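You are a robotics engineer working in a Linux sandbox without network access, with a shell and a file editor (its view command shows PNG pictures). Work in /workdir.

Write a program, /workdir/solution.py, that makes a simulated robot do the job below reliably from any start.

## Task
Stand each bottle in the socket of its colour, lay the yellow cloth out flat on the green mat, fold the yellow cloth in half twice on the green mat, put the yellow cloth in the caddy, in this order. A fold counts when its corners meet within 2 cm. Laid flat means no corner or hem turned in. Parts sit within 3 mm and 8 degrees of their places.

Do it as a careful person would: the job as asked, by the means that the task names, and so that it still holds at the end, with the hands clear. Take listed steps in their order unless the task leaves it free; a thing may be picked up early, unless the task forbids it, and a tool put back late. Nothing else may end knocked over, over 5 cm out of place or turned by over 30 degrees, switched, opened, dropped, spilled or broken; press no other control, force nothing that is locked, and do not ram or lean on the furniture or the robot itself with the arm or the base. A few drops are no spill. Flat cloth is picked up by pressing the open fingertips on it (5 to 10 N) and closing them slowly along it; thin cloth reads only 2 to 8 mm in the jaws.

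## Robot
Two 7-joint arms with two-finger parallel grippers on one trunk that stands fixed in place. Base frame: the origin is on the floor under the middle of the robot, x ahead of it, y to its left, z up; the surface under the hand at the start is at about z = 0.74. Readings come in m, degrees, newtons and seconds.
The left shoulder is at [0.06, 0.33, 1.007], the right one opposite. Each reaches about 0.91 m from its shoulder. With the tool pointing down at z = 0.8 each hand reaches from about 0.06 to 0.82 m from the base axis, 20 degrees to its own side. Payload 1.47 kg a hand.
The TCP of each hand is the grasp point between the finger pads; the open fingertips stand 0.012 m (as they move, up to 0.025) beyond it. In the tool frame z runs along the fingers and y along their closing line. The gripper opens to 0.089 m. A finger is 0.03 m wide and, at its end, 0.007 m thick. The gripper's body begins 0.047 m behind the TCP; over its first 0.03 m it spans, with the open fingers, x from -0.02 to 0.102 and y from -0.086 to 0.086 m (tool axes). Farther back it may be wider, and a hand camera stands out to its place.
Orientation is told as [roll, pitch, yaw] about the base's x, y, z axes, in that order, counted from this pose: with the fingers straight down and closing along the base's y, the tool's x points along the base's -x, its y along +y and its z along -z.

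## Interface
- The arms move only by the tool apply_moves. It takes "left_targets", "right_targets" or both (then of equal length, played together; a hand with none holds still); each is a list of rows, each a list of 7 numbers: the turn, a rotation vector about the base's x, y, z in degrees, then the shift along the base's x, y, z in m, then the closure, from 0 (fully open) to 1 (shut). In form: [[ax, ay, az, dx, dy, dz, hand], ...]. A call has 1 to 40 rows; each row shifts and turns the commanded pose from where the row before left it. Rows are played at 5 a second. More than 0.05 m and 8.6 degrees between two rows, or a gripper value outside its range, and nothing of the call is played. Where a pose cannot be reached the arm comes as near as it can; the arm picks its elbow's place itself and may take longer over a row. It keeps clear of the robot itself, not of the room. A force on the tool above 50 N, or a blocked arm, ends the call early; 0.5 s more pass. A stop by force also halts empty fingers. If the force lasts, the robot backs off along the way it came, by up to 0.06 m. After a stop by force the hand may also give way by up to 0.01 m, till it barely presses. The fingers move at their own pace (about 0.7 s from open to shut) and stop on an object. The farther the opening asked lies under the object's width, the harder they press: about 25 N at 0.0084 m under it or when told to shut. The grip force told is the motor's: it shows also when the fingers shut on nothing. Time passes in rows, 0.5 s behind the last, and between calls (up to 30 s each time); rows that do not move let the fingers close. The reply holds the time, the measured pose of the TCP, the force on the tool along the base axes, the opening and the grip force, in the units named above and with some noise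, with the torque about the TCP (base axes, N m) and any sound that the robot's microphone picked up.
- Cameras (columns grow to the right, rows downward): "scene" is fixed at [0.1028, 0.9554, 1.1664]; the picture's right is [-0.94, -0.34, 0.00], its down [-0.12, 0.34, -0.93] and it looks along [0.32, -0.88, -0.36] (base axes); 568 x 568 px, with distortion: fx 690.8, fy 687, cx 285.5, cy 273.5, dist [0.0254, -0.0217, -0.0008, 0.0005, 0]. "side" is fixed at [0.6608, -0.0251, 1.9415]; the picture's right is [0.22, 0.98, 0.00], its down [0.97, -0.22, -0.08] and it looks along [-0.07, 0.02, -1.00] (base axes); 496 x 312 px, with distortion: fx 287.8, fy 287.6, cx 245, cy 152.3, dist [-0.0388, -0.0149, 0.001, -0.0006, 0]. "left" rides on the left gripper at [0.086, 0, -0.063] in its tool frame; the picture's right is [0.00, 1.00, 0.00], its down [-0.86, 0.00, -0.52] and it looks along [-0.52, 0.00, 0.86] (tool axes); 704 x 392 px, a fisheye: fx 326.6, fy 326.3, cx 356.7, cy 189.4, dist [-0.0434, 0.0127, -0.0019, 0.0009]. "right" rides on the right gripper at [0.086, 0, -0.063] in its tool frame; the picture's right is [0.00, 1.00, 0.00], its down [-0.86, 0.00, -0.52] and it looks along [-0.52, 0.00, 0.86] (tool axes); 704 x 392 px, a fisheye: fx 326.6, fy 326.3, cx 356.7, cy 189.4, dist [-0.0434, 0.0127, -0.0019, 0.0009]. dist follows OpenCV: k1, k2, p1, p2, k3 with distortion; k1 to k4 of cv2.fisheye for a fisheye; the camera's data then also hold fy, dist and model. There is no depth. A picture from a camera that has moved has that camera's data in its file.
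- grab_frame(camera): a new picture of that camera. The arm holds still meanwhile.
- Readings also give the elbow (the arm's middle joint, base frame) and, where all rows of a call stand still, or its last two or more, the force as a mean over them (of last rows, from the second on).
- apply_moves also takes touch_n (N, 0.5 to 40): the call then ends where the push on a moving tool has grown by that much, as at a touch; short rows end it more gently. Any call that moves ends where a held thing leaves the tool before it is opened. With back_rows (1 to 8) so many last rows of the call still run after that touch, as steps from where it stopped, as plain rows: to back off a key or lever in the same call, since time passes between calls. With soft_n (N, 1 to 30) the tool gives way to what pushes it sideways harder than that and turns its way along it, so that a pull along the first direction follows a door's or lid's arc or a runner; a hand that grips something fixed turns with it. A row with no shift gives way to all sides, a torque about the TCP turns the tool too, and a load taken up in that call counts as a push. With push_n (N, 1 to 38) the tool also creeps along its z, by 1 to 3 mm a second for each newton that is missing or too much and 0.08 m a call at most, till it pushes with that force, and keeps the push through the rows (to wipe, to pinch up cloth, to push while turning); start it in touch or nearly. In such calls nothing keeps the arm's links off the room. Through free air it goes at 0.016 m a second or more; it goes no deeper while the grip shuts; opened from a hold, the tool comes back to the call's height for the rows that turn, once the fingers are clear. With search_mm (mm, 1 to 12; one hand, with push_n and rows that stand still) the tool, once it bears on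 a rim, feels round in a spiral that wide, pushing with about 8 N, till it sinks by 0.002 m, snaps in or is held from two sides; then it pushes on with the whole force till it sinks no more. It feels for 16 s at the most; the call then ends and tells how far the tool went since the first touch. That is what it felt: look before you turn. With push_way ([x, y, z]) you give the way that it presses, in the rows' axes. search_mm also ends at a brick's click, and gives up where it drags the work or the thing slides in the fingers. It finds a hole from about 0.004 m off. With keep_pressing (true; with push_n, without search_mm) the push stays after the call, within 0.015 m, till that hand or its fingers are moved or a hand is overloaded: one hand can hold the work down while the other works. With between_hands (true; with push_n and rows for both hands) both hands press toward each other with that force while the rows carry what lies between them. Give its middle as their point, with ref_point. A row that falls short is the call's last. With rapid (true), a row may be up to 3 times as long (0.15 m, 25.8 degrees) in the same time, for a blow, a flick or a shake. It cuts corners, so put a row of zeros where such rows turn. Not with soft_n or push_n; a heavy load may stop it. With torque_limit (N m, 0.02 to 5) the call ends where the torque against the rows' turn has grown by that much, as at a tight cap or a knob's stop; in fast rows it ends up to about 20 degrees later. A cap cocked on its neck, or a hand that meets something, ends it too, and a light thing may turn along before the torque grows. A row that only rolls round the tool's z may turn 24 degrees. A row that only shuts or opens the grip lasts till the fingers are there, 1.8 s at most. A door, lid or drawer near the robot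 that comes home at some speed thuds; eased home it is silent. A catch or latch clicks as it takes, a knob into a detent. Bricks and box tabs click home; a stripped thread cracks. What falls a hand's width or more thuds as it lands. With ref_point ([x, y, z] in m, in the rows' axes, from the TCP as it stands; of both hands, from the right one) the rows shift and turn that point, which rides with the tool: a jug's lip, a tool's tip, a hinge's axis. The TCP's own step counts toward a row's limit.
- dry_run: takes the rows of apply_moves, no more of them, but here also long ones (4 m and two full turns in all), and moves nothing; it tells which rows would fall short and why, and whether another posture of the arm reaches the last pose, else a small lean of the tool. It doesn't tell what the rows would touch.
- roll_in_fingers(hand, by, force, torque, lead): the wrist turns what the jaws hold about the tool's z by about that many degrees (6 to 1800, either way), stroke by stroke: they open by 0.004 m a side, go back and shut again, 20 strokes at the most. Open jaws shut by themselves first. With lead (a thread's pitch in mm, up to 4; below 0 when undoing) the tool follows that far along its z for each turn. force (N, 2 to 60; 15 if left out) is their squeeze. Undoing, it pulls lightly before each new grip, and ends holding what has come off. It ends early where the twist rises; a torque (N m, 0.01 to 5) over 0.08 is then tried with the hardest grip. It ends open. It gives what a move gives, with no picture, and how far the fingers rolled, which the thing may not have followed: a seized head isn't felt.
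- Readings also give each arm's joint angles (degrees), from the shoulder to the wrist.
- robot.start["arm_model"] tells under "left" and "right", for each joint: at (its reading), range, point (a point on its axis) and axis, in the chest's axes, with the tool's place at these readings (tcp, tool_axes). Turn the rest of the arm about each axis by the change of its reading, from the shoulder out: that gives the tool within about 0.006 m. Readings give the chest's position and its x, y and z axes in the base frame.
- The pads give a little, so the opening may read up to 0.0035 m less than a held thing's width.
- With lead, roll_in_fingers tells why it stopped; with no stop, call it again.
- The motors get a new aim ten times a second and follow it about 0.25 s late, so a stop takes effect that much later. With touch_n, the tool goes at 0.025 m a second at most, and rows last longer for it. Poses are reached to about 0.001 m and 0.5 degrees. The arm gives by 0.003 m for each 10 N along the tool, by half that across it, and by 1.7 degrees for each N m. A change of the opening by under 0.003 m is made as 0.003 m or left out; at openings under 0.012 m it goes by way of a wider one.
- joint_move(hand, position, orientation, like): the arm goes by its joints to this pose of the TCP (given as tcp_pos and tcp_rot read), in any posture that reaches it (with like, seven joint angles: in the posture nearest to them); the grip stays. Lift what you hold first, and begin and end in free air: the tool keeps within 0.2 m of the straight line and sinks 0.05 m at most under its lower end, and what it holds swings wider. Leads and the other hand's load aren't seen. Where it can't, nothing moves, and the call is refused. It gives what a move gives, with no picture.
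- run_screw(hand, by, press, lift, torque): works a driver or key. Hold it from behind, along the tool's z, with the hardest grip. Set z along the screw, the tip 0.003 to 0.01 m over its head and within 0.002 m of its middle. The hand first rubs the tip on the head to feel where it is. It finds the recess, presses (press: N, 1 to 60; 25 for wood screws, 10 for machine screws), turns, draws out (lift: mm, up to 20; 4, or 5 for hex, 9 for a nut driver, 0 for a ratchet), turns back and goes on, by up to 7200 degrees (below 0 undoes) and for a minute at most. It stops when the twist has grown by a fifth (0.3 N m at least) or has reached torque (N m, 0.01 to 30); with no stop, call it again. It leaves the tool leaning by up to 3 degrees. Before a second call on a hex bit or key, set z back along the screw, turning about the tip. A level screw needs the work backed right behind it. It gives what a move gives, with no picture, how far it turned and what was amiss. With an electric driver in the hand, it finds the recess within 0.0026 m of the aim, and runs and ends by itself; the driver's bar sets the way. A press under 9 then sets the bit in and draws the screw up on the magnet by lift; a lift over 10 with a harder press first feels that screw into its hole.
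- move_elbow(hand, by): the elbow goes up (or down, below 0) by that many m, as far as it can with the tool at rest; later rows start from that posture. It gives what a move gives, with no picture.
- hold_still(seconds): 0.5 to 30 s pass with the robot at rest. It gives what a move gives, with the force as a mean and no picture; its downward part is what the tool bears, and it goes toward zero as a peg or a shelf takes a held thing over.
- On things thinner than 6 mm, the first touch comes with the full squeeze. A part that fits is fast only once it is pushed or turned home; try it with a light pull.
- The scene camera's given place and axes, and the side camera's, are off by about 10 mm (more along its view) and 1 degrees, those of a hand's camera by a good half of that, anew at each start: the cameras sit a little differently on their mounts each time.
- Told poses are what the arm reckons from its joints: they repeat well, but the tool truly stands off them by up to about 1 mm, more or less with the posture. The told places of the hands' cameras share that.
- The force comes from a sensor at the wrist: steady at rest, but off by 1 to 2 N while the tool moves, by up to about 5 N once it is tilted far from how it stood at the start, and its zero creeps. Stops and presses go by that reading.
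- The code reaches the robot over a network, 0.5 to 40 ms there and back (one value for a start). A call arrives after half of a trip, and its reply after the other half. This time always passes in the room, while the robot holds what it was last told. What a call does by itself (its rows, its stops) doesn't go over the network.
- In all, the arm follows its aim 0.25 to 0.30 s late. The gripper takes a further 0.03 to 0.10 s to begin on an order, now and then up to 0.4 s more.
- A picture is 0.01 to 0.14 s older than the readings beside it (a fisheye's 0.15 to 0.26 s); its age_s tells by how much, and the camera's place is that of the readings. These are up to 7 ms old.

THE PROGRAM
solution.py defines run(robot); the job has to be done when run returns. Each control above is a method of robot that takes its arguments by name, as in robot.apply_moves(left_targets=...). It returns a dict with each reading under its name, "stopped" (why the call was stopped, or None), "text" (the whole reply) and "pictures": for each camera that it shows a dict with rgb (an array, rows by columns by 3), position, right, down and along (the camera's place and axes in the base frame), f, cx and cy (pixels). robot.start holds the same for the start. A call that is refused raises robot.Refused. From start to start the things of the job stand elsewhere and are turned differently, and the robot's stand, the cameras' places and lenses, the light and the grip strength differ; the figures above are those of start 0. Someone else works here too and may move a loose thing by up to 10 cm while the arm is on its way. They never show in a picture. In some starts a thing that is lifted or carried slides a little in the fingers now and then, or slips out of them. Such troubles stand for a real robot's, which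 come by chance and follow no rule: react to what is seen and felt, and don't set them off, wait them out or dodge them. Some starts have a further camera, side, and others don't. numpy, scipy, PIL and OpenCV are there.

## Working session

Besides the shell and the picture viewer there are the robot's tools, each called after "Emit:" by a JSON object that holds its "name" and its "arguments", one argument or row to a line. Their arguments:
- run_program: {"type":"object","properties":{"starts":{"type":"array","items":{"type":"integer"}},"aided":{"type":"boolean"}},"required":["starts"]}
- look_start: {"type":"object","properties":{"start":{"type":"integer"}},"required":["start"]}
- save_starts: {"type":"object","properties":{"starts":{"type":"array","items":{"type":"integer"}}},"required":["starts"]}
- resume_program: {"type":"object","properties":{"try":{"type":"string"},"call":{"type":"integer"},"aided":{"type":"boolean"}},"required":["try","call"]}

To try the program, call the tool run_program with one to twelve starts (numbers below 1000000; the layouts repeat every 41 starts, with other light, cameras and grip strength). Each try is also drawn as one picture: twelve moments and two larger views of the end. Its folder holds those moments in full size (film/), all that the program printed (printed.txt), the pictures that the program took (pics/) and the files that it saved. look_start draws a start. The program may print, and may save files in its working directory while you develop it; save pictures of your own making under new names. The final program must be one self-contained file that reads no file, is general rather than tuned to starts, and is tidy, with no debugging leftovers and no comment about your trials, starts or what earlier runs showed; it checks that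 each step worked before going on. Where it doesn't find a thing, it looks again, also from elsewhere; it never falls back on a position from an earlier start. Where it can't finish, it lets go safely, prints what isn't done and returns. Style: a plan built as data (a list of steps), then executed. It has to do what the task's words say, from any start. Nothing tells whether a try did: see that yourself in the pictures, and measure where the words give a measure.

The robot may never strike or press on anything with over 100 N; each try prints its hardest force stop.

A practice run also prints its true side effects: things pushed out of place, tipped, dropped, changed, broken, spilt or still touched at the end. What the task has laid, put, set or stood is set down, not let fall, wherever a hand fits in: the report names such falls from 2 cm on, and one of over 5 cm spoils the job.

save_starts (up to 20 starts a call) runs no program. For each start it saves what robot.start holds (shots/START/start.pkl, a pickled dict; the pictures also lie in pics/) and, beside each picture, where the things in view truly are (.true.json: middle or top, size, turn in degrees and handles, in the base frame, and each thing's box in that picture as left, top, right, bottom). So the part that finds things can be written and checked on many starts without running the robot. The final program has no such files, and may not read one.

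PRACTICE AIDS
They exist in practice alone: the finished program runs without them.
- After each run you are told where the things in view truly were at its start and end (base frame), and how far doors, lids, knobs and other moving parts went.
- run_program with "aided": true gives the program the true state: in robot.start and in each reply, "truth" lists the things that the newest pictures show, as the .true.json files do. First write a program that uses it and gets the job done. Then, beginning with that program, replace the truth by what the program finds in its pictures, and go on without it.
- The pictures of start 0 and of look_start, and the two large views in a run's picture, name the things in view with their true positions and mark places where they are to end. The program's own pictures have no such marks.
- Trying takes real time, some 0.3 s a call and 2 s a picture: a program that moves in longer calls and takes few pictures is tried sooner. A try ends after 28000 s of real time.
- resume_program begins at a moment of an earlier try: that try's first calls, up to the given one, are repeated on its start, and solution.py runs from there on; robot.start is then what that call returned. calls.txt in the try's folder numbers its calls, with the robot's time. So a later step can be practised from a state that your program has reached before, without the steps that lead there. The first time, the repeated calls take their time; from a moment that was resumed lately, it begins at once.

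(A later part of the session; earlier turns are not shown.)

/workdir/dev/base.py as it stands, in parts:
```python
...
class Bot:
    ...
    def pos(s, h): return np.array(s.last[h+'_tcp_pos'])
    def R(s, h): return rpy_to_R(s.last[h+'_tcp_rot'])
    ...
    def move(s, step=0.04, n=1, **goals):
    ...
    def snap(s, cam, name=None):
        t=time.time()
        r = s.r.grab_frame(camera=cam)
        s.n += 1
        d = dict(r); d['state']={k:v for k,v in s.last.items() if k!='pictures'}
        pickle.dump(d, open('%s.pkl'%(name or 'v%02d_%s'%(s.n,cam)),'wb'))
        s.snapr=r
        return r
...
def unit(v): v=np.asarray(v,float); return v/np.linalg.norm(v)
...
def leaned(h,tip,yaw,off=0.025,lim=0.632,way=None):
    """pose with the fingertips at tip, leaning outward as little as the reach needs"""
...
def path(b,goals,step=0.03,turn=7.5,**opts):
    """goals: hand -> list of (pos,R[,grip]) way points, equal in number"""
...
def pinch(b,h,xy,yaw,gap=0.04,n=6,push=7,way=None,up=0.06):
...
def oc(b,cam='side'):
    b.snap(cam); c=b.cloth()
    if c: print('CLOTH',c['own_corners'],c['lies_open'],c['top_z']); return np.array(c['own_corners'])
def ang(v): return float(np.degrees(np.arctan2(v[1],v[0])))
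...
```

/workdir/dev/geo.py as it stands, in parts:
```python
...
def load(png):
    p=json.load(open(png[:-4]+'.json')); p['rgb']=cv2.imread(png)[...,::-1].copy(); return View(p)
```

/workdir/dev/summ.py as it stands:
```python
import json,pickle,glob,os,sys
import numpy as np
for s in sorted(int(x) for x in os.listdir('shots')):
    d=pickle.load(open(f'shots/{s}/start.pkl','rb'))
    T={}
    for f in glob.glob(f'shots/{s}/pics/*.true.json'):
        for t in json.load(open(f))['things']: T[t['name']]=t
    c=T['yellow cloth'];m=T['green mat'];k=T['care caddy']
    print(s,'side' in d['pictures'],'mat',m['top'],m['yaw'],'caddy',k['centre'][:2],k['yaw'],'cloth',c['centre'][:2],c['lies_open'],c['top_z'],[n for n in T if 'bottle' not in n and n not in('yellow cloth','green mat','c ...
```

View /workdir/dev/m1.png

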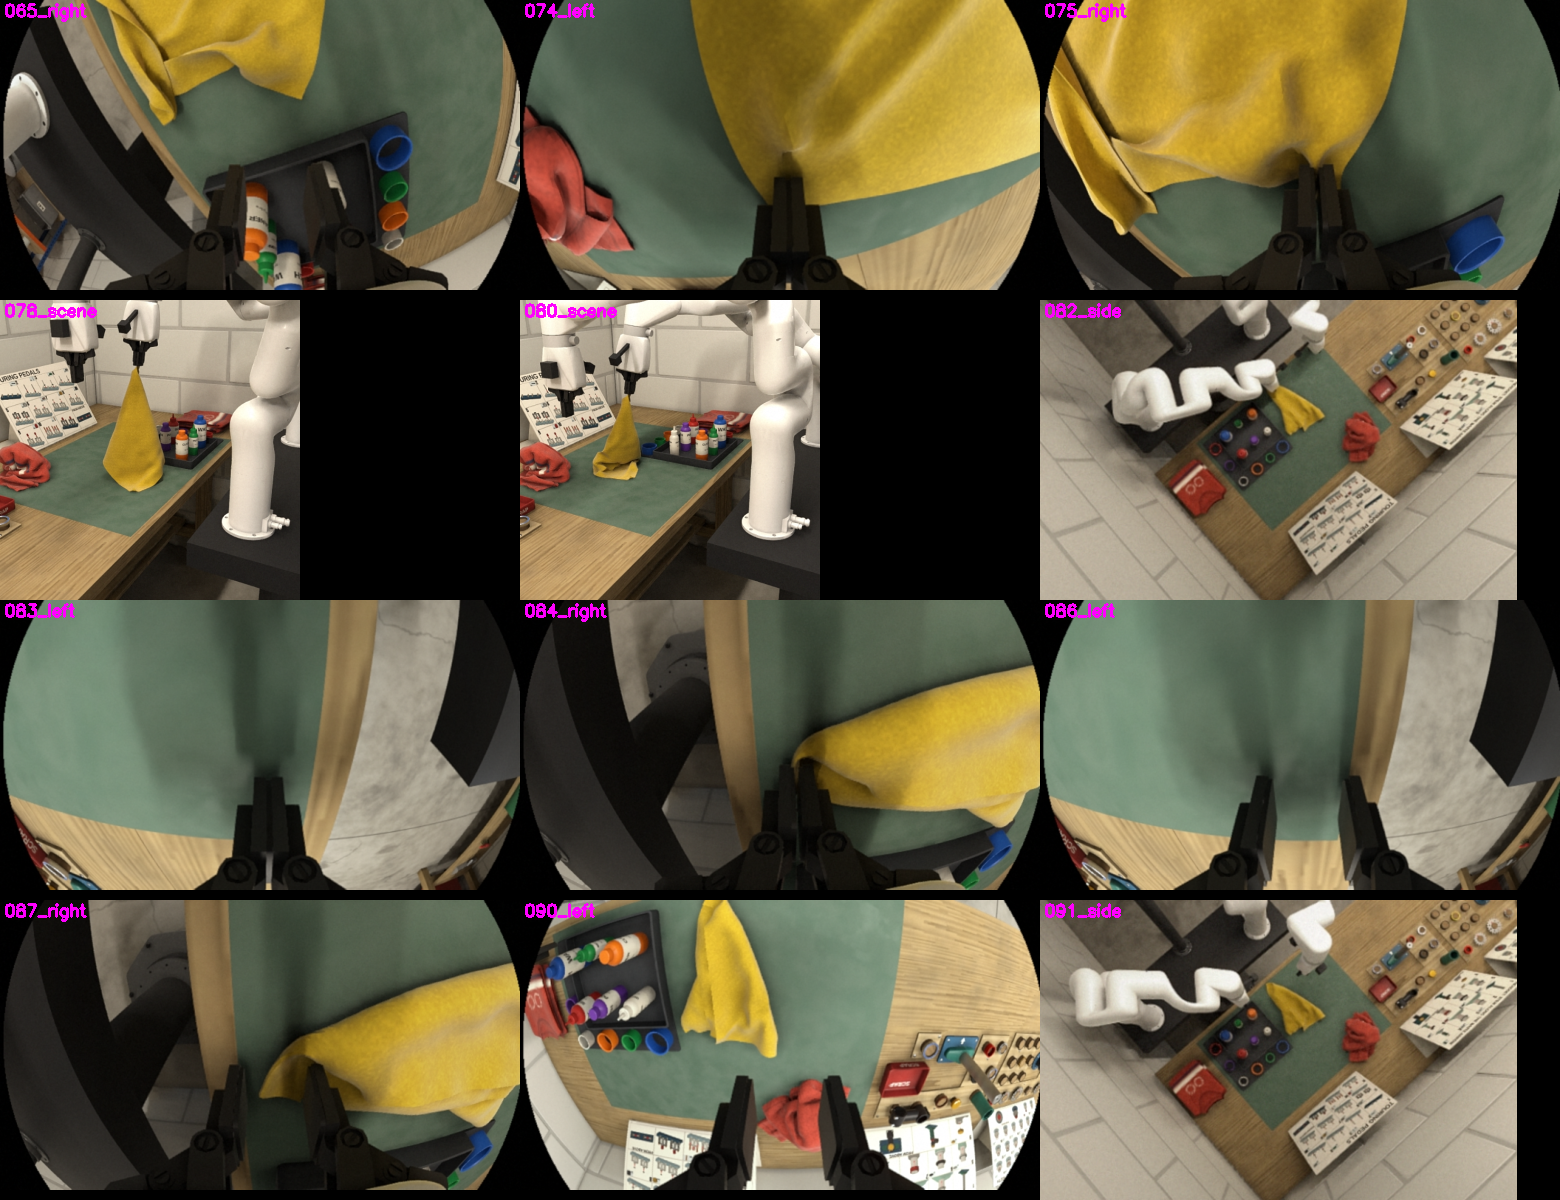

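```bash
cd /workdir; ls; ls dev runs; cat dev/base.py; cat dev/geo.py
```

```text
dev
pics
runs
shots
solution.py
start0
dev:
base.py
geo.py
last.sh
m1.png
m2.png
mont.py
summ.py
t1.py
t2.py
t3.py
t4.py
t5.py
t6.py
t7.py
t8.py
top.py

runs:
004_start1
005_start1
006_start1
007_start1
008_start1
009_start1
010_start1
011_start1
012_start1
013_start1
014_start1
import time, pickle, os
import numpy as np, cv2
from scipy.spatial.transform import Rotation as Rot

DOWN = np.diag([-1.0, 1.0, -1.0])
def rpy_to_R(rpy): return Rot.from_euler('xyz', rpy, degrees=True).as_matrix() @ DOWN
def R_to_rpy(R): return Rot.from_matrix(R @ DOWN).as_euler('xyz', degrees=True)
def ori(yaw=0, pitch=0, roll=0): return rpy_to_R([roll, pitch, yaw])

class Bot:
    def __init__(s, robot):
        s.r = robot; s.last = robot.start; s.n = 0
        s.grip = {h: float(np.clip(1 - s.last[h+'_finger_gap']/0.089, 0, 1)) for h in ('left','right')}
        for h in s.grip:
            if s.last[h+'_finger_force']>3: s.grip[h]=1.0
            if s.grip[h]<0.02: s.grip[h]=0.0
    def pos(s, h): return np.array(s.last[h+'_tcp_pos'])
    def R(s, h): return rpy_to_R(s.last[h+'_tcp_rot'])
    def rows(s, h, pos, R, grip, n):
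        dp = (np.array(pos)-s.pos(h))/n if pos is not None else np.zeros(3)
        rv = Rot.from_matrix(R @ s.R(h).T).as_rotvec(degrees=True)/n if R is not None else np.zeros(3)
        g0 = s.grip[h]; g1 = g0 if grip is None else grip
        return [[*map(float,rv), *map(float,dp), float(g0+(g1-g0)*(i+1)/n)] for i in range(n)]
    def move(s, step=0.04, n=1, **goals):
        opts = {k: goals.pop(k) for k in list(goals) if k not in ('left','right')}
        goals = {h: (tuple(g)+(None,None))[:3] for h,g in goals.items()}
        for h,(p,R,g) in goals.items():
            if p is not None: n = max(n, int(np.ceil(np.linalg.norm(np.array(p)-s.pos(h))/step)))
            if R is not None: n = max(n, int(np.ceil(np.degrees(Rot.from_matrix(R @ s.R(h).T).magnitude())/8.0)))
        rows = {h+'_targets': s.rows(h,*g,n) for h,g in goals.items()}
        for i in range(0,n,40):
            t=time.time()
            s.last = s.r.apply_moves(**{k:v[i:i+40] for k,v in rows.items()}, **opts)
            if s.last['stopped']: break
        for h,g in goals.items():
            if g[2] is not None: s.grip[h]=g[2]
        s.report(n,t,goals)
        return s.last
    def report(s,n,t,hands):
        L=s.last
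        x=[l[:90] for l in L['text'].split('\n') if not any(l.startswith(x) for x in ('time_s','left_','right_','chest','stops so','hardest press','left joints allow','right joints allow')) and 'as was asked' not in l]
        print('n%d t%.1f r%.0f'%(n,L['time_s'],time.time()-t),*['%s%s F%s g%.1f/%.0f'%(h[0],np.round(L[h+'_tcp_pos'],4).tolist(),L[h+'_force'],L[h+'_finger_gap']*1000,L[h+'_finger_force']) for h in hands],'TOUCH' if 'as was asked' in L['text'] else '',*x)
    def snap(s, cam, name=None):
        t=time.time()
        r = s.r.grab_frame(camera=cam)
        s.n += 1
        d = dict(r); d['state']={k:v for k,v in s.last.items() if k!='pictures'}
        pickle.dump(d, open('%s.pkl'%(name or 'v%02d_%s'%(s.n,cam)),'wb'))
        s.snapr=r
        return r
    def cloth(s, r=None):
        r = r or s.snapr
        tr = r.get('truth')
        if isinstance(tr,dict): tr=tr.get('things',tr)
        for t in tr or []:
            if t['name']=='yellow cloth': return t

SH={'left':np.array([0.06,0.33,1.007]),'right':np.array([0.06,-0.33,1.007])}
TZ=0.74
def unit(v): v=np.asarray(v,float); return v/np.linalg.norm(v)
def span(h,p,R):
    z=R[:,2]; f=np.asarray(p)-0.247*z-SH[h]
    d=unit(f)+np.array([0,0,-0.2]); u=unit(d-z*(d@z))
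    return np.linalg.norm(f-0.076*u)
def tipoff(gap): return float(np.interp(gap,[0,0.02,0.045,0.0664,0.089],[0.0247,0.0252,0.0236,0.0198,0.012]))
def leaned(h,tip,yaw,off=0.025,lim=0.632,way=None):
    """pose with the fingertips at tip, leaning outward as little as the reach needs"""
    tip=np.array(tip,float)
    o=unit((tip-SH[h])*[1,1,0]) if way is None else unit([*way,0]); ax=np.cross([0,0,-1],o)
    for t in range(0,60,1):
        R=Rot.from_rotvec(ax*np.radians(t)).as_matrix()@ori(yaw)
        p=tip-off*R[:,2]
        if span(h,p,R)<lim: break
    return p,R
def path(b,goals,step=0.03,turn=7.5,**opts):
    """goals: hand -> list of (pos,R[,grip]) way points, equal in number"""
    cur={h:(b.pos(h),b.R(h),b.grip[h]) for h in goals}; rows={h:[] for h in goals}
    for i in range(len(next(iter(goals.values())))):
        n=1; d={}
        for h,w in goals.items():
            p,R=w[i][:2]; g=w[i][2] if len(w[i])>2 else cur[h][2]
            d[h]=(np.array(p)-cur[h][0],Rot.from_matrix(R@cur[h][1].T).as_rotvec(degrees=True),cur[h][2],g)
            n=max(n,int(np.ceil(np.linalg.norm(d[h][0])/step)),int(np.ceil(np.linalg.norm(d[h][1])/turn)))
            cur[h]=(np.array(p),R,g)
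        for h,(dp,rv,g0,g1) in d.items():
            rows[h]+=[[*map(float,rv/n),*map(float,dp/n),float(g0+(g1-g0)*(k+1)/n)] for k in range(n)]
    N=len(next(iter(rows.values())))
    for i in range(0,N,40):
        t=time.time()
        b.last=b.r.apply_moves(**{h+'_targets':r[i:i+40] for h,r in rows.items()},**opts)
        if b.last['stopped']: break
    for h in goals: b.grip[h]=cur[h][2]
    b.report(N,t,goals)
def pinch(b,h,xy,yaw,gap=0.04,n=6,push=7,way=None,up=0.06):
    g=1-gap/0.089
    p,R=leaned(h,[xy[0],xy[1],TZ],yaw,tipoff(gap),way=way)
    low=0.015*abs(R[2,0])+(gap/2+0.007)*abs(R[2,1])
    p=p+[0,0,low]
    path(b,{h:[(p+[0,0,up],R,g),(p+[0,0,0.008],R,g)]},step=0.04)
    b.move(**{h:(p-[0,0,0.01],R)},step=0.004,touch_n=3)
    b.move(**{h:(None,None,None)},n=2,push_n=push,push_way=[0,0,-1])
    b.move(**{h:(None,None,1.0)},n=n,push_n=push,push_way=[0,0,-1])
def oc(b,cam='side'):
    b.snap(cam); c=b.cloth()
    if c: print('CLOTH',c['own_corners'],c['lies_open'],c['top_z']); return np.array(c['own_corners'])
def ang(v): return float(np.degrees(np.arctan2(v[1],v[0])))
def pinch2(b,P,yaw,gap=0.035,n=8,push=7,up=0.07):
    g=1-gap/0.089; pr={}
    for h in P:
        p,R=leaned(h,[P[h][0],P[h][1],TZ],yaw[h],tipoff(gap))
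        low=0.015*abs(R[2,0])+(gap/2+0.007)*abs(R[2,1]); pr[h]=(p+[0,0,low],R)
    path(b,{h:[(p+[0,0,up],R,g),(p+[0,0,0.008],R,g)] for h,(p,R) in pr.items()},step=0.04)
    for h,(p,R) in pr.items():
        b.move(**{h:(p-[0,0,0.01],R)},step=0.004,touch_n=3)
        b.move(**{h:(None,None,None)},n=2,push_n=push,push_way=[0,0,-1])
        b.move(**{h:(None,None,1.0)},n=n,push_n=push,push_way=[0,0,-1])
import numpy as np, cv2, pickle, json
from scipy.spatial.transform import Rotation as Rot
class View:
    def __init__(s,p):
        s.rgb=p['rgb']; s.c=np.array(p['position'],float)
        R=np.array([p['right'],p['down'],p['along']],float).T
        u,_,vt=np.linalg.svd(R); s.R=u@vt
        s.K=np.array([[p['f'],0,p['cx']],[0,p.get('fy',p['f']),p['cy']],[0,0,1]]); s.D=np.array(p['dist'],float); s.fish=p['model']=='fisheye'
    def project(s,P):
        q=(np.asarray(P,float).reshape(-1,3)-s.c)@s.R
        if s.fish:
            r=np.hypot(q[:,0],q[:,1])+1e-12; t=np.arctan2(r,q[:,2]); k=s.D
            d=t*(1+k[0]*t**2+k[1]*t**4+k[2]*t**6+k[3]*t**8)/r
            return np.c_[s.K[0,0]*q[:,0]*d+s.K[0,2],s.K[1,1]*q[:,1]*d+s.K[1,2]]
        return cv2.projectPoints(q,np.zeros(3),np.zeros(3),s.K,s.D)[0].reshape(-1,2)
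    def rays(s,uv):
        uv=np.asarray(uv,float).reshape(-1,1,2)
        n=(cv2.fisheye.undistortPoints(uv,s.K,s.D) if s.fish else cv2.undistortPoints(uv,s.K,s.D)).reshape(-1,2)
        d=np.c_[n,np.ones(len(n))]@s.R.T
        return d/np.linalg.norm(d,axis=1)[:,None]
    def hit(s,uv,z):
        d=s.rays(uv); return s.c+d*((z-s.c[2])/d[:,2])[:,None]
    def warp(s,o,u,v,nu,nv):
        a,b=np.meshgrid(np.arange(nu),np.arange(nv))
        P=np.array(o)+a[...,None]*np.array(u)+b[...,None]*np.array(v)
        m=s.project(P).astype(np.float32).reshape(nv,nu,2)
        return cv2.remap(s.rgb,m[...,0],m[...,1],cv2.INTER_CUBIC)
def load(png):
    p=json.load(open(png[:-4]+'.json')); p['rgb']=cv2.imread(png)[...,::-1].copy(); return View(p)
```

```bash
cd /workdir; for f in dev/t5.py dev/t6.py dev/t7.py dev/t8.py dev/last.sh dev/top.py dev/mont.py; do echo "=== $f"; cat $f; done; cat runs/014_start1/printed.txt | head -50; cat runs/014_start1/calls.txt | tail -30
```

```text
=== dev/t5.py
def run(robot):
    b=Bot(robot)
    b.grip['left']=1.0
    C=np.array([0.42,0.22])
    pinch(b,'right',C[:2]+[0.006,0.016],-20,0.045,n=10)
    b.snap('right')
    if b.last['right_finger_gap']<0.0003: return
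    path(b,{'right':[leaned('right',[0.40,0.22,1.05],0)],'left':[leaned('left',[0.40,0.5,1.05],90)]})
    oc(b,'scene')
    b.move(left=leaned('left',[0.40,0.66,1.05],90),step=0.005,touch_n=3)
    oc(b,'scene')
    d=b.pos('left')[1]-0.22-0.005
    path(b,{'right':[leaned('right',[0.53,0.22,1.03],0),leaned('right',[0.33,0.22,0.78],0),leaned('right',[0.31,0.22,0.755],0)],'left':[leaned('left',[0.53,0.22+d,1.03],90),leaned('left',[0.33,0.22+d,0.78],90),leaned('left',[0.31,0.22+d,0.755],90)]})
    oc(b,'side')
    b.move(left=(None,None,0.6),n=2)
    path(b,{'left':[leaned('left',[0.33,0.22+d,0.9],90),leaned('left',[0.45,0.44,0.98],90)]},step=0.045)
    oc(b,'left'); oc(b,'side')
=== dev/t6.py
def run(robot):
    b=Bot(robot)
    b.grip['left']=1.0; b.grip['right']=1.0
    d=0.375
    def both(pts,**k):
        path(b,{'right':[leaned('right',[x,0.22,z],0) for x,z in pts],'left':[leaned('left',[x,0.22+d,z],90) for x,z in pts]},**k)
    both([(0.58,0.99)],step=0.04)
    oc(b,'scene')
    both([(0.58,0.95),(0.48,0.91)],step=0.04)
    oc(b,'scene')
    both([(0.30,0.755)],step=0.04)
    oc(b,'side')
    both([(0.24,0.755)],step=0.04)
    oc(b,'side')
=== dev/t7.py
def run(robot):
    b=Bot(robot)
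    b.grip['left']=1.0; b.grip['right']=1.0
    b.move(left=(None,None,0.6),n=2)
    path(b,{'left':[leaned('left',[0.31,0.6,0.83],90),leaned('left',[0.48,0.43,0.83],90)]},step=0.045)
    b.snap('left')
    pinch(b,'left',[0.504,0.426],90,0.03,n=8)
    b.snap('left')
    d=0.24; y=0.2
    def both(pts,**k):
        path(b,{'right':[leaned('right',[x,y,z],-45) for x,z in pts],'left':[leaned('left',[x,y+d,z],45) for x,z in pts]},**k)
    both([(0.45,0.9),(0.5,1.1)],step=0.04)
    b.move(left=leaned('left',[0.5,0.52,1.1],45),step=0.005,touch_n=2)
    oc(b,'scene')
    d=b.pos('left')[1]-y-0.005
    both([(0.64,1.05),(0.64,1.03),(0.55,0.99)],step=0.04)
    oc(b,'scene')
    both([(0.33,0.77),(0.31,0.748)],step=0.04)
    oc(b,'side'); b.snap('left'); b.snap('right')
    b.move(left=(None,None,0.65),right=(None,None,0.65),n=3)
    b.snap('left'); b.snap('right')
    path(b,{'right':[leaned('right',[0.31,y,0.82],-45),leaned('right',[0.31,y-0.1,0.95],-45)],'left':[leaned('left',[0.31,y+d,0.82],45),leaned('left',[0.42,0.4,1.03],45)]},step=0.045)
    oc(b,'left'); oc(b,'side')
=== dev/t8.py
def run(robot):
    b=Bot(robot)
    A=np.array([0.476,0.143]); B=np.array([0.591,0.435]); e=unit(B-A); nn=np.array([-e[1],e[0]])
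    a=ang(e)
    path(b,{'right':[leaned('right',[0.45,0.17,0.9],a-180)],'left':[leaned('left',[0.55,0.43,0.9],a)]},step=0.045)
    b.snap('right')
    pinch2(b,{'right':A+0.018*e+0.028*nn,'left':B-0.016*e+0.022*nn},{'right':a-180,'left':a},0.036)
    b.snap('left'); b.snap('right')
    d=np.linalg.norm(B-A)-0.034-0.008; y=0.18
    def both(pts,**k):
        path(b,{'right':[leaned('right',[x,y,z],-90) for x,z in pts],'left':[leaned('left',[x,y+d,z],90) for x,z in pts]},**k)
        if b.last['stopped']: raise SystemExit
    both([(0.45,0.9),(0.45,1.09)],step=0.04)
    oc(b,'scene')
    both([(0.64,1.07),(0.64,1.03),(0.55,0.99)],step=0.04)
    oc(b,'scene')
    both([(0.34,0.77),(0.31,0.748)],step=0.04)
    oc(b,'side'); b.snap('left'); b.snap('right')
    b.move(left=(None,None,0.65),right=(None,None,0.65),n=3)
    b.snap('left'); b.snap('right')
    path(b,{'right':[leaned('right',[0.31,y,0.82],-90),leaned('right',[0.31,y-0.15,0.95],-90)],'left':[leaned('left',[0.31,y+d,0.82],90),leaned('left',[0.42,0.3,1.05],0)]},step=0.045)
    oc(b,'left'); oc(b,'side')
=== dev/last.sh
#!/bin/bash
# montage of the last run's own pictures
R=${1:-$(ls -d /workdir/runs/* | tail -1)}; cols=${2:-3}
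cd /workdir; python3 - <<P
import sys,glob,cv2,numpy as np; sys.path.insert(0,'dev')
from mont import mont
fs=[f for f in sorted(glob.glob('$R/pics/*.png')) if not f.split('/')[-1].startswith('000')]
ims=[]
for f in fs:
    i=cv2.imread(f); s=min(520/i.shape[1],300/i.shape[0]); i=cv2.resize(i,None,fx=s,fy=s,interpolation=cv2.INTER_AREA); o=np.zeros((300,520,3),np.uint8); o[:i.shape[0],:i.shape[1]]=i[:300,:520]; ims.append(o)
mont(ims,'dev/m1.png',$cols,labels=[f.split('/')[-1][:-4] for f in fs])
P
=== dev/top.py
import sys; sys.path.insert(0,'/workdir/dev')
from geo import *; from mont import mont
def top(png,x0=0.22,x1=0.72,y0=0.1,y1=0.7,res=0.001,z=0.741,grid=True):
    v=load(png); im=v.warp([x0,y0,z],[0,res,0],[res,0,0],int((y1-y0)/res),int((x1-x0)/res))[...,::-1].copy()
    if grid:
        for x in np.arange(np.ceil(x0*10)/10,x1,0.1):
            for y in np.arange(np.ceil(y0*10)/10,y1,0.1):
                p=(int((y-y0)/res),int((x-x0)/res)); cv2.drawMarker(im,p,(255,0,0),0,7); cv2.putText(im,'%.1f,%.1f'%(x,y),p,0,0.3,(255,255,255))
    return im
if __name__=='__main__':
    mont([top(f) for f in sys.argv[2:]],'/workdir/dev/m2.png',int(sys.argv[1]),labels=[f.split('/')[-1][:-4] for f in sys.argv[2:]])
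=== dev/mont.py
import sys,cv2,numpy as np
def mont(files,out,cols,w=None,labels=None):
    ims=[cv2.imread(f) if isinstance(f,str) else f for f in files]
    if w is None: w=ims[0].shape[1]
    h=int(ims[0].shape[0]*w/ims[0].shape[1])
    ims=[cv2.resize(i,(w,h),interpolation=cv2.INTER_AREA) for i in ims]
    for k,i in enumerate(ims):
        cv2.putText(i,str(labels[k]) if labels else str(k),(4,16),0,0.55,(255,0,255),2)
    while len(ims)%cols: ims.append(np.zeros_like(ims[0]))
    cv2.imwrite(out,np.vstack([np.hstack(ims[r:r+cols]) for r in range(0,len(ims),cols)]))
if __name__=='__main__':
    mont(sys.argv[4:],sys.argv[1],int(sys.argv[2]),int(sys.argv[3]),[f.split('/')[-1][:-4] for f in sys.argv[4:]])
n9 t77.1 r2 r[0.4491, 0.1706, 0.9253] F[-0.3, 0.1, 0.4] g30.8/0 l[0.5499, 0.4301, 0.9255] F[0.0, 0.2, 0.1] g31.2/0 
n5 t79.5 r3 r[0.4572, 0.1696, 0.7726] F[-0.3, 0.5, 0.3] g36.3/0 l[0.5653, 0.4284, 0.7723] F[0.0, 0.1, 0.1] g35.6/0 
n5 t80.7 r2 r[0.4579, 0.1702, 0.7676] F[-0.6, 0.3, 1.3] g36.3/0 TOUCH
n2 t81.7 r2 r[0.4581, 0.1707, 0.7673] F[-1.5, -0.9, 6.6] g36.3/0 
n8 t85.3 r7 r[0.459, 0.1712, 0.7681] F[0.4, 1.2, 6.1] g8.8/27 
n5 t86.6 r4 l[0.5657, 0.4284, 0.7666] F[-0.3, -0.3, 0.3] g35.6/0 TOUCH
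n2 t87.6 r2 l[0.5662, 0.4283, 0.7661] F[-1.9, -0.4, 8.0] g36.1/1 
n8 t90.1 r6 l[0.5664, 0.4288, 0.766] F[-1.5, 0.0, 6.6] g0.0/23 
n10 t92.9 r6 r[0.4433, 0.176, 1.1074] F[-0.5, 0.4, 0.3] g2.0/29 l[0.4481, 0.4513, 1.1107] F[-0.4, 0.0, -0.7] g0.0/22 
CLOTH [[0.5, 0.137, 0.821], [0.458, 0.169, 1.063], [0.48, 0.152, 0.797], [0.402, 0.293, 0.751]] 0.21 1.088
n10 t95.8 r6 r[0.547, 0.1771, 1.0147] F[-0.3, 0.2, 0.3] g2.0/28 l[0.5505, 0.4518, 1.0149] F[-0.1, 0.0, -0.7] g0.0/22 
CLOTH [[0.663, 0.199, 0.749], [0.564, 0.17, 0.971], [0.65, 0.172, 0.741], [0.512, 0.252, 0.75]] 0.21 0.995
n9 t98.1 r7 r[0.3108, 0.1819, 0.7771] F[1.0, 1.2, 4.6] g2.0/28 l[0.3095, 0.4518, 0.7727] F[-0.2, 0.1, -0.5] g0.0/23 
CLOTH [[0.557, 0.161, 0.761], [0.324, 0.17, 0.744], [0.583, 0.167, 0.755], [0.45, 0.245, 0.742]] 0.33 0.781
n3 t100.8 r4 l[0.3098, 0.4518, 0.773] F[0.1, -0.1, -0.3] g30.8/0 r[0.3104, 0.1821, 0.7772] F[-0.6, -0.1, 0.7] g30.8/0 
n14 t104.2 r3 r[0.3094, 0.0278, 0.9705] F[-0.6, -0.1, 0.6] g30.8/0 l[0.4205, 0.2992, 1.0756] F[-0.4, -0.2, -0.6] g30.8/0 
CLOTH [[0.557, 0.16, 0.759], [0.321, 0.166, 0.747], [0.581, 0.165, 0.751], [0.451, 0.245, 0.743]] 0.33 0.778
CLOTH [[0.557, 0.16, 0.759], [0.321, 0.166, 0.747], [0.581, 0.165, 0.751], [0.451, 0.245, 0.743]] 0.33 0.778
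40 68.7 s grab_frame
41 71.7 s apply_moves
42 71.7 s grab_frame
43 71.7 s grab_frame
44 73.9 s apply_moves
45 77.1 s apply_moves
46 77.1 s grab_frame
47 79.5 s apply_moves
48 80.7 s apply_moves
49 81.7 s apply_moves
50 85.3 s apply_moves
51 86.6 s apply_moves
52 87.6 s apply_moves
53 90.1 s apply_moves
54 90.2 s grab_frame
55 90.2 s grab_frame
56 92.9 s apply_moves
57 92.9 s grab_frame
58 95.8 s apply_moves
59 95.8 s grab_frame
60 98.1 s apply_moves
61 98.2 s grab_frame
62 98.2 s grab_frame
63 98.2 s grab_frame
64 100.8 s apply_moves
65 100.8 s grab_frame
66 100.8 s grab_frame
67 104.2 s apply_moves
68 104.2 s grab_frame
69 104.2 s grab_frame
```

View /workdir/start0/pics/000_side.png

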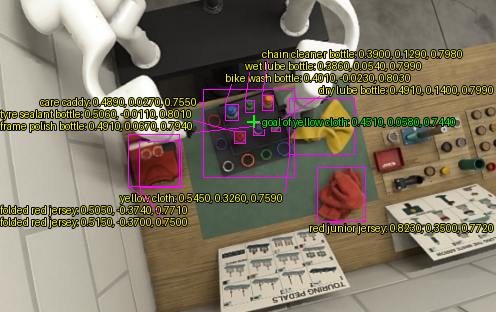

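View /workdir/start0/pics/000_scene.png

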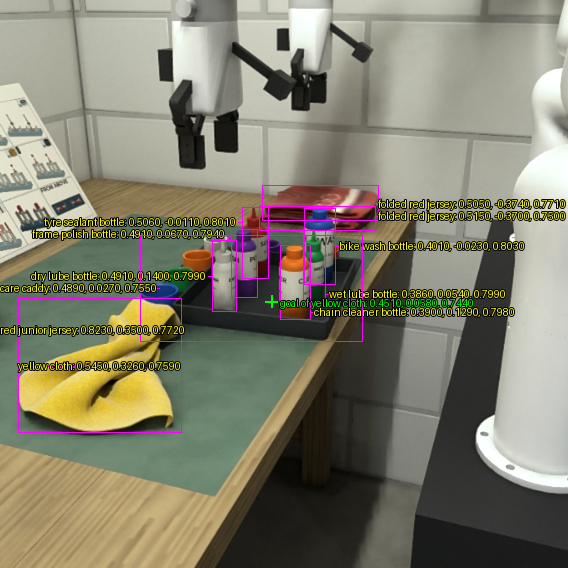

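```bash
cd /workdir; python3 dev/summ.py 2>&1 | head -70; python3 -c "
import pickle,json
d=json.load(open('shots/1/pics/000_side.true.json')) if __import__('os').path.exists('shots/1/pics/000_side.true.json') else None
print(json.dumps(d)[:5000])
"; ls runs/014_start1
```

```text
0 True mat [0.61, 0.125, 0.74] -90.0 caddy [0.489, 0.027] -85.0 cloth [0.545, 0.326] 0.32 0.799 ['red junior jersey'] [0.0, 0.0, 0.0]
1 True mat [0.56, 0.125, 0.74] -90.0 caddy [0.46, -0.075] -90.0 cloth [0.503, 0.299] 0.3 0.799 [] [0.0, 0.0, 0.1]
2 True mat [0.56, 0.125, 0.74] -90.0 caddy [0.46, -0.075] -90.0 cloth [0.505, 0.372] 0.27 0.802 [] [0.0, 0.0, 0.0]
3 True mat [0.51, 0.125, 0.74] -90.0 caddy [0.41, -0.075] -90.0 cloth [0.466, 0.319] 0.3 0.811 ['red junior jersey'] [0.0, 0.0, 0.1]
4 True mat [0.56, 0.125, 0.74] -90.0 caddy [0.46, -0.075] -90.0 cloth [0.498, 0.275] 0.32 0.797 [] [0.0, 0.0, 0.0]
5 True mat [0.56, 0.125, 0.74] -90.0 caddy [0.436, 0.016] -87.0 cloth [0.495, 0.326] 0.32 0.798 [] [0.0, 0.0, 0.0]
6 True mat [0.56, 0.125, 0.74] -90.0 caddy [0.46, -0.075] -90.0 cloth [0.531, 0.331] 0.31 0.797 [] [0.1, 0.0, 0.0]
7 True mat [0.56, 0.125, 0.74] -90.0 caddy [0.46, -0.075] -90.0 cloth [0.501, 0.369] 0.29 0.806 [] [0.0, 0.0, 0.0]
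8 True mat [0.61, 0.125, 0.74] -90.0 caddy [0.603, 0.044] 89.0 cloth [0.545, 0.326] 0.31 0.799 [] [0.0, 0.0, 0.0]
9 True mat [0.56, 0.125, 0.74] -90.0 caddy [0.46, -0.075] -90.0 cloth [0.53, 0.347] 0.19 0.823 [] [0.0, 0.1, 0.0]
10 True mat [0.56, 0.125, 0.74] -90.0 caddy [0.493, 0.031] -93.0 cloth [0.495, 0.326] 0.32 0.798 ['red junior jersey'] [0.0, 0.0, 0.0]
11 True mat [0.56, 0.025, 0.74] -90.0 caddy [0.442, -0.053] -99.0 cloth [0.494, 0.226] 0.31 0.803 [] [0.0, 0.0, 0.0]
12 True mat [0.56, 0.125, 0.74] -90.0 caddy [0.44, 0.003] 3.0 cloth [0.495, 0.326] 0.32 0.798 [] [0.0, 0.0, 0.0]
13 True mat [0.56, 0.125, 0.74] -90.0 caddy [0.46, -0.075] -90.0 cloth [0.524, 0.317] 0.3 0.801 [] [0.0, 0.0, 0.0]
14 True mat [0.56, 0.125, 0.74] -90.0 caddy [0.46, -0.075] -90.0 cloth [0.529, 0.298] 0.29 0.806 ['red junior jersey'] [0.0, -0.1, -0.2]
15 True mat [0.56, 0.125, 0.74] -90.0 caddy [0.46, -0.075] -90.0 cloth [0.482, 0.352] 0.3 0.788 [] [0.0, -0.1, 0.0]
16 True mat [0.56, 0.125, 0.74] -90.0 caddy [0.46, -0.075] -90.0 cloth [0.479, 0.331] 0.32 0.805 [] [0.0, 0.0, 0.0]
17 True mat [0.56, 0.125, 0.74] -90.0 caddy [0.428, -0.085] 91.0 cloth [0.495, 0.326] 0.32 0.798 [] [0.0, 0.0, 0.0]
18 True mat [0.56, 0.125, 0.74] -90.0 caddy [0.439, 0.054] -81.0 cloth [0.5, 0.326] 0.21 0.805 ['red junior jersey', 'scrap tin', 'pedal leaflet', 'new bearing'] [0.0, 0.0, 0.0]
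19 True mat [0.51, 0.025, 0.74] -90.0 caddy [0.41, -0.175] -90.0 cloth [0.449, 0.246] 0.31 0.798 ['red junior jersey'] [0.0, 0.0, 0.0]
20 True mat [0.61, 0.125, 0.74] -90.0 caddy [0.586, 0.063] -176.0 cloth [0.544, 0.33] 0.31 0.808 [] [-0.2, 0.1, 0.4]
21 True mat [0.56, 0.125, 0.74] -90.0 caddy [0.46, -0.075] -90.0 cloth [0.471, 0.305] 0.26 0.803 [] [0.0, 0.0, 0.1]
22 True mat [0.51, 0.125, 0.74] -90.0 caddy [0.455, 0.043] -178.0 cloth [0.445, 0.326] 0.32 0.798 ['red junior jersey', 'scrap tin', 'new bearing', 'short black stem'] [-0.1, 0.0, 0.1]
23 True mat [0.56, 0.125, 0.74] -90.0 caddy [0.449, 0.03] 85.0 cloth [0.495, 0.326] 0.32 0.798 [] [0.1, 0.0, -0.1]
24 True mat [0.61, 0.125, 0.74] -90.0 caddy [0.51, -0.075] -90.0 cloth [0.504, 0.279] 0.29 0.796 [] [0.0, 0.0, 0.0]
25 True mat [0.56, 0.125, 0.74] -90.0 caddy [0.46, -0.075] -90.0 cloth [0.536, 0.301] 0.26 0.818 [] [0.0, 0.0, 0.1]
26 True mat [0.61, 0.125, 0.74] -90.0 caddy [0.51, -0.075] -90.0 cloth [0.551, 0.304] 0.22 0.801 [] [0.0, 0.0, 0.1]
27 True mat [0.56, 0.125, 0.74] -90.0 caddy [0.424, 0.03] 92.0 cloth [0.495, 0.326] 0.32 0.798 [] [0.0, 0.0, 0.1]
28 True mat [0.61, 0.125, 0.74] -90.0 caddy [0.51, -0.075] -90.0 cloth [0.542, 0.258] 0.31 0.794 [] [-0.1, -0.1, 0.0]
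29 True mat [0.56, 0.125, 0.74] -90.0 caddy [0.46, -0.075] -90.0 cloth [0.501, 0.314] 0.19 0.821 [] [0.0, 0.0, -0.1]
30 True mat [0.51, 0.125, 0.74] -90.0 caddy [0.41, -0.075] -90.0 cloth [0.439, 0.302] 0.26 0.791 [] [0.1, 0.1, 0.0]
31 True mat [0.56, 0.075, 0.74] -90.0 caddy [0.46, -0.125] -90.0 cloth [0.47, 0.241] 0.29 0.8 ['red junior jersey'] [0.0, 0.0, 0.1]
32 True mat [0.51, 0.075, 0.74] -90.0 caddy [0.424, -0.007] -86.0 cloth [0.447, 0.279] 0.31 0.806 ['red junior jersey'] [0.0, 0.0, 0.0]
33 True mat [0.56, 0.125, 0.74] -90.0 caddy [0.485, 0.061] -175.0 cloth [0.496, 0.327] 0.31 0.808 [] [0.1, 0.0, 0.2]
34 True mat [0.61, 0.025, 0.74] -90.0 caddy [0.51, -0.175] -90.0 cloth [0.558, 0.262] 0.25 0.802 [] [-0.1, -0.2, 0.0]
35 True mat [0.56, 0.125, 0.74] -90.0 caddy [0.46, -0.075] -90.0 cloth [0.516, 0.354] 0.32 0.799 [] [0.0, 0.1, 0.1]
36 True mat [0.56, 0.125, 0.74] -90.0 caddy [0.422, -0.035] 88.0 cloth [0.495, 0.326] 0.32 0.798 [] [0.1, 0.0, 0.1]
37 True mat [0.56, 0.125, 0.74] -90.0 caddy [0.46, -0.075] -90.0 cloth [0.516, 0.294] 0.19 0.814 [] [0.0, 0.0, 0.0]
38 True mat [0.61, 0.125, 0.74] -90.0 caddy [0.51, -0.075] -90.0 cloth [0.508, 0.328] 0.32 0.792 [] [0.0, 0.0, 0.0]
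39 True mat [0.61, 0.125, 0.74] -90.0 caddy [0.597, 0.038] 171.0 cloth [0.545, 0.326] 0.32 0.799 ['red junior jersey'] [0.0, 0.0, 0.0]
40 True mat [0.56, 0.125, 0.74] -90.0 caddy [0.46, -0.075] -90.0 cloth [0.531, 0.316] 0.33 0.793 [] [0.0, 0.0, 0.0]
41 True mat [0.61, 0.125, 0.74] -90.0 caddy [0.489, 0.027] -85.0 cloth [0.545, 0.326] 0.32 0.799 [] [0.0, -0.2, 0.0]
42 True mat [0.56, 0.125, 0.74] -90.0 caddy [0.46, -0.075] -90.0 cloth [0.503, 0.298] 0.3 0.799 [] [0.0, 0.0, 0.0]
43 True mat [0.56, 0.125, 0.74] -90.0 caddy [0.46, -0.075] -90.0 cloth [0.505, 0.371] 0.27 0.802 [] [0.0, 0.0, 0.0]
44 True mat [0.51, 0.125, 0.74] -90.0 caddy [0.41, -0.075] -90.0 cloth [0.466, 0.319] 0.3 0.811 [] [0.0, 0.0, 0.0]
45 True mat [0.56, 0.125, 0.74] -90.0 caddy [0.46, -0.075] -90.0 cloth [0.498, 0.275] 0.32 0.797 [] [0.0, 0.0, 0.0]
46 True mat [0.56, 0.125, 0.74] -90.0 caddy [0.436, 0.016] -87.0 cloth [0.495, 0.326] 0.32 0.798 [] [0.0, 0.0, 0.0]
49 True mat [0.61, 0.125, 0.74] -90.0 caddy [0.603, 0.044] 89.0 cloth [0.545, 0.326] 0.31 0.799 [] [0.0, 0.0, 0.1]
53 True mat [0.56, 0.125, 0.74] -90.0 caddy [0.44, 0.003] 3.0 cloth [0.495, 0.326] 0.32 0.798 [] [0.0, 0.0, 0.0]
58 True mat [0.56, 0.125, 0.74] -90.0 caddy [0.428, -0.085] 91.0 cloth [0.495, 0.326] 0.32 0.798 [] [0.0, 0.0, 0.0]
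{"time_s": 0.0, "things": [{"name": "bike wash bottle", "centre": [0.368, -0.117, 0.803], "size": [0.045, 0.045, 0.118], "yaw": -110.0, "tilt": 0, "foot_top_z": [0.744, 0.862], "box": [187, 135, 201, 148]}, {"name": "wet lube bottle", "centre": [0.36, -0.039, 0.799], "size": [0.031, 0.031, 0.11], "yaw": -97.0, "tilt": 0, "foot_top_z": [0.744, 0.854], "box": [202, 124, 211, 134]}, {"name": "chain cleaner bottle", "centre": [0.37, 0.035, 0.798], "size": [0.04, 0.04, 0.108], "yaw": -84.0, "tilt": 0, "foot_top_z": [0.744, 0.852], "box": [215, 113, 226, 125]}, {"name": "dry lube bottle", "centre": [0.472, 0.037, 0.799], "size": [0.031, 0.031, 0.11], "yaw": -70.0, "tilt": 0, "foot_top_z": [0.744, 0.854], "box": [232, 132, 241, 141]}, {"name": "frame polish bottle", "centre": [0.465, -0.035, 0.794], "size": [0.036, 0.036, 0.101], "yaw": -70.0, "tilt": 0, "foot_top_z": [0.744, 0.845], "box": [218, 141, 228, 151]}, {"name": "tyre sealant bottle", "centre": [0.474, -0.115, 0.801], "size": [0.042, 0.042, 0.114], "yaw": -70.0, "tilt": 0, "foot_top_z": [0.744, 0.858], "box": [205, 155, 216, 165]}, {"name": "yellow cloth", "centre": [0.503, 0.299, 0.76], "corners": [[0.388, 0.401, 0.741], [0.512, 0.152, 0.748], [0.598, 0.312, 0.741], [0.53, 0.426, 0.783]], "top_z": 0.799, "own_corners": [[0.525, 0.154, 0.741], [0.514, 0.3, 0.741], [0.388, 0.401, 0.741], [0.598, 0.312, 0.741]], "lies_open": 0.3, "box": [261, 71, 312, 129]}, {"name": "green mat", "top": [0.56, 0.125, 0.74], "size": [0.75, 0.54], "yaw": -90.0}, {"name": "caddy", "top": [0.425, -0.041, 0.744], "size": [0.232, 0.21], "yaw": -90.0}, {"name": "folded red jersey", "centre": [0.455, -0.375, 0.771], "size": [0.189, 0.229, 0.021], "yaw": -89.0, "tilt": 0, "foot_top_z": [0.761, 0.782], "box": [134, 166, 191, 225]}, {"name": "care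 caddy", "centre": [0.46, -0.075, 0.755], "size": [0.312, 0.292, 0.03], "yaw": -90.0, "tilt": 0, "foot_top_z": [0.74, 0.77], "box": [172, 105, 263, 199]}, {"name": "folded red jersey", "centre": [0.465, -0.37, 0.75], "size": [0.189, 0.229, 0.021], "yaw": -91.0, "tilt": 0, "foot_top_z": [0.738, 0.762], "box": [163, 166, 194, 224]}]}
calls.txt
film
film.png
pics
printed.txt
solution.py
v01_right.pkl
v02_left.pkl
v03_right.pkl
v04_scene.pkl
v05_scene.pkl
v06_side.pkl
v07_left.pkl
v08_right.pkl
v09_left.pkl
v10_right.pkl
v11_left.pkl
v12_side.pkl
```

```bash
cd /workdir; cat > dev/t9.py <<'E'
def test(b,h,xy,yaw,gap,n,push):
    print('== TEST',h,xy,yaw,gap,n,push)
    pinch(b,h,xy,yaw,gap,n=n,push=push,up=0.03)
    p=b.pos(h); R=b.R(h)
    b.move(**{h:(p+[0,0,0.03],R)},step=0.015)
    b.snap(h)
    b.move(**{h:(p+[0,0,0.004],R)},step=0.015)
    b.move(**{h:(None,None,1-gap/0.089)},n=3)
    b.move(**{h:(p+[0,0,0.08],R)},step=0.04)
    b.snap(h)
def run(robot):
    b=Bot(robot)
    A=np.array([0.476,0.143]); B=np.array([0.591,0.435]); e=unit(B-A); nn=np.array([-e[1],e[0]])
    a=ang(e)
    path(b,{'left':[leaned('left',[0.55,0.43,0.9],a)]},step=0.045)
    oc(b,'left')
    test(b,'left',B-0.04*e+0.02*nn,a,0.06,12,7)
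    test(b,'left',B-0.14*e+0.02*nn,a,0.05,16,7)
    test(b,'left',B-0.08*e+0.12*nn,a,0.04,16,10)
    oc(b,'side')
E
cat dev/base.py dev/t9.py > solution.py
```

```text
(no output)
```

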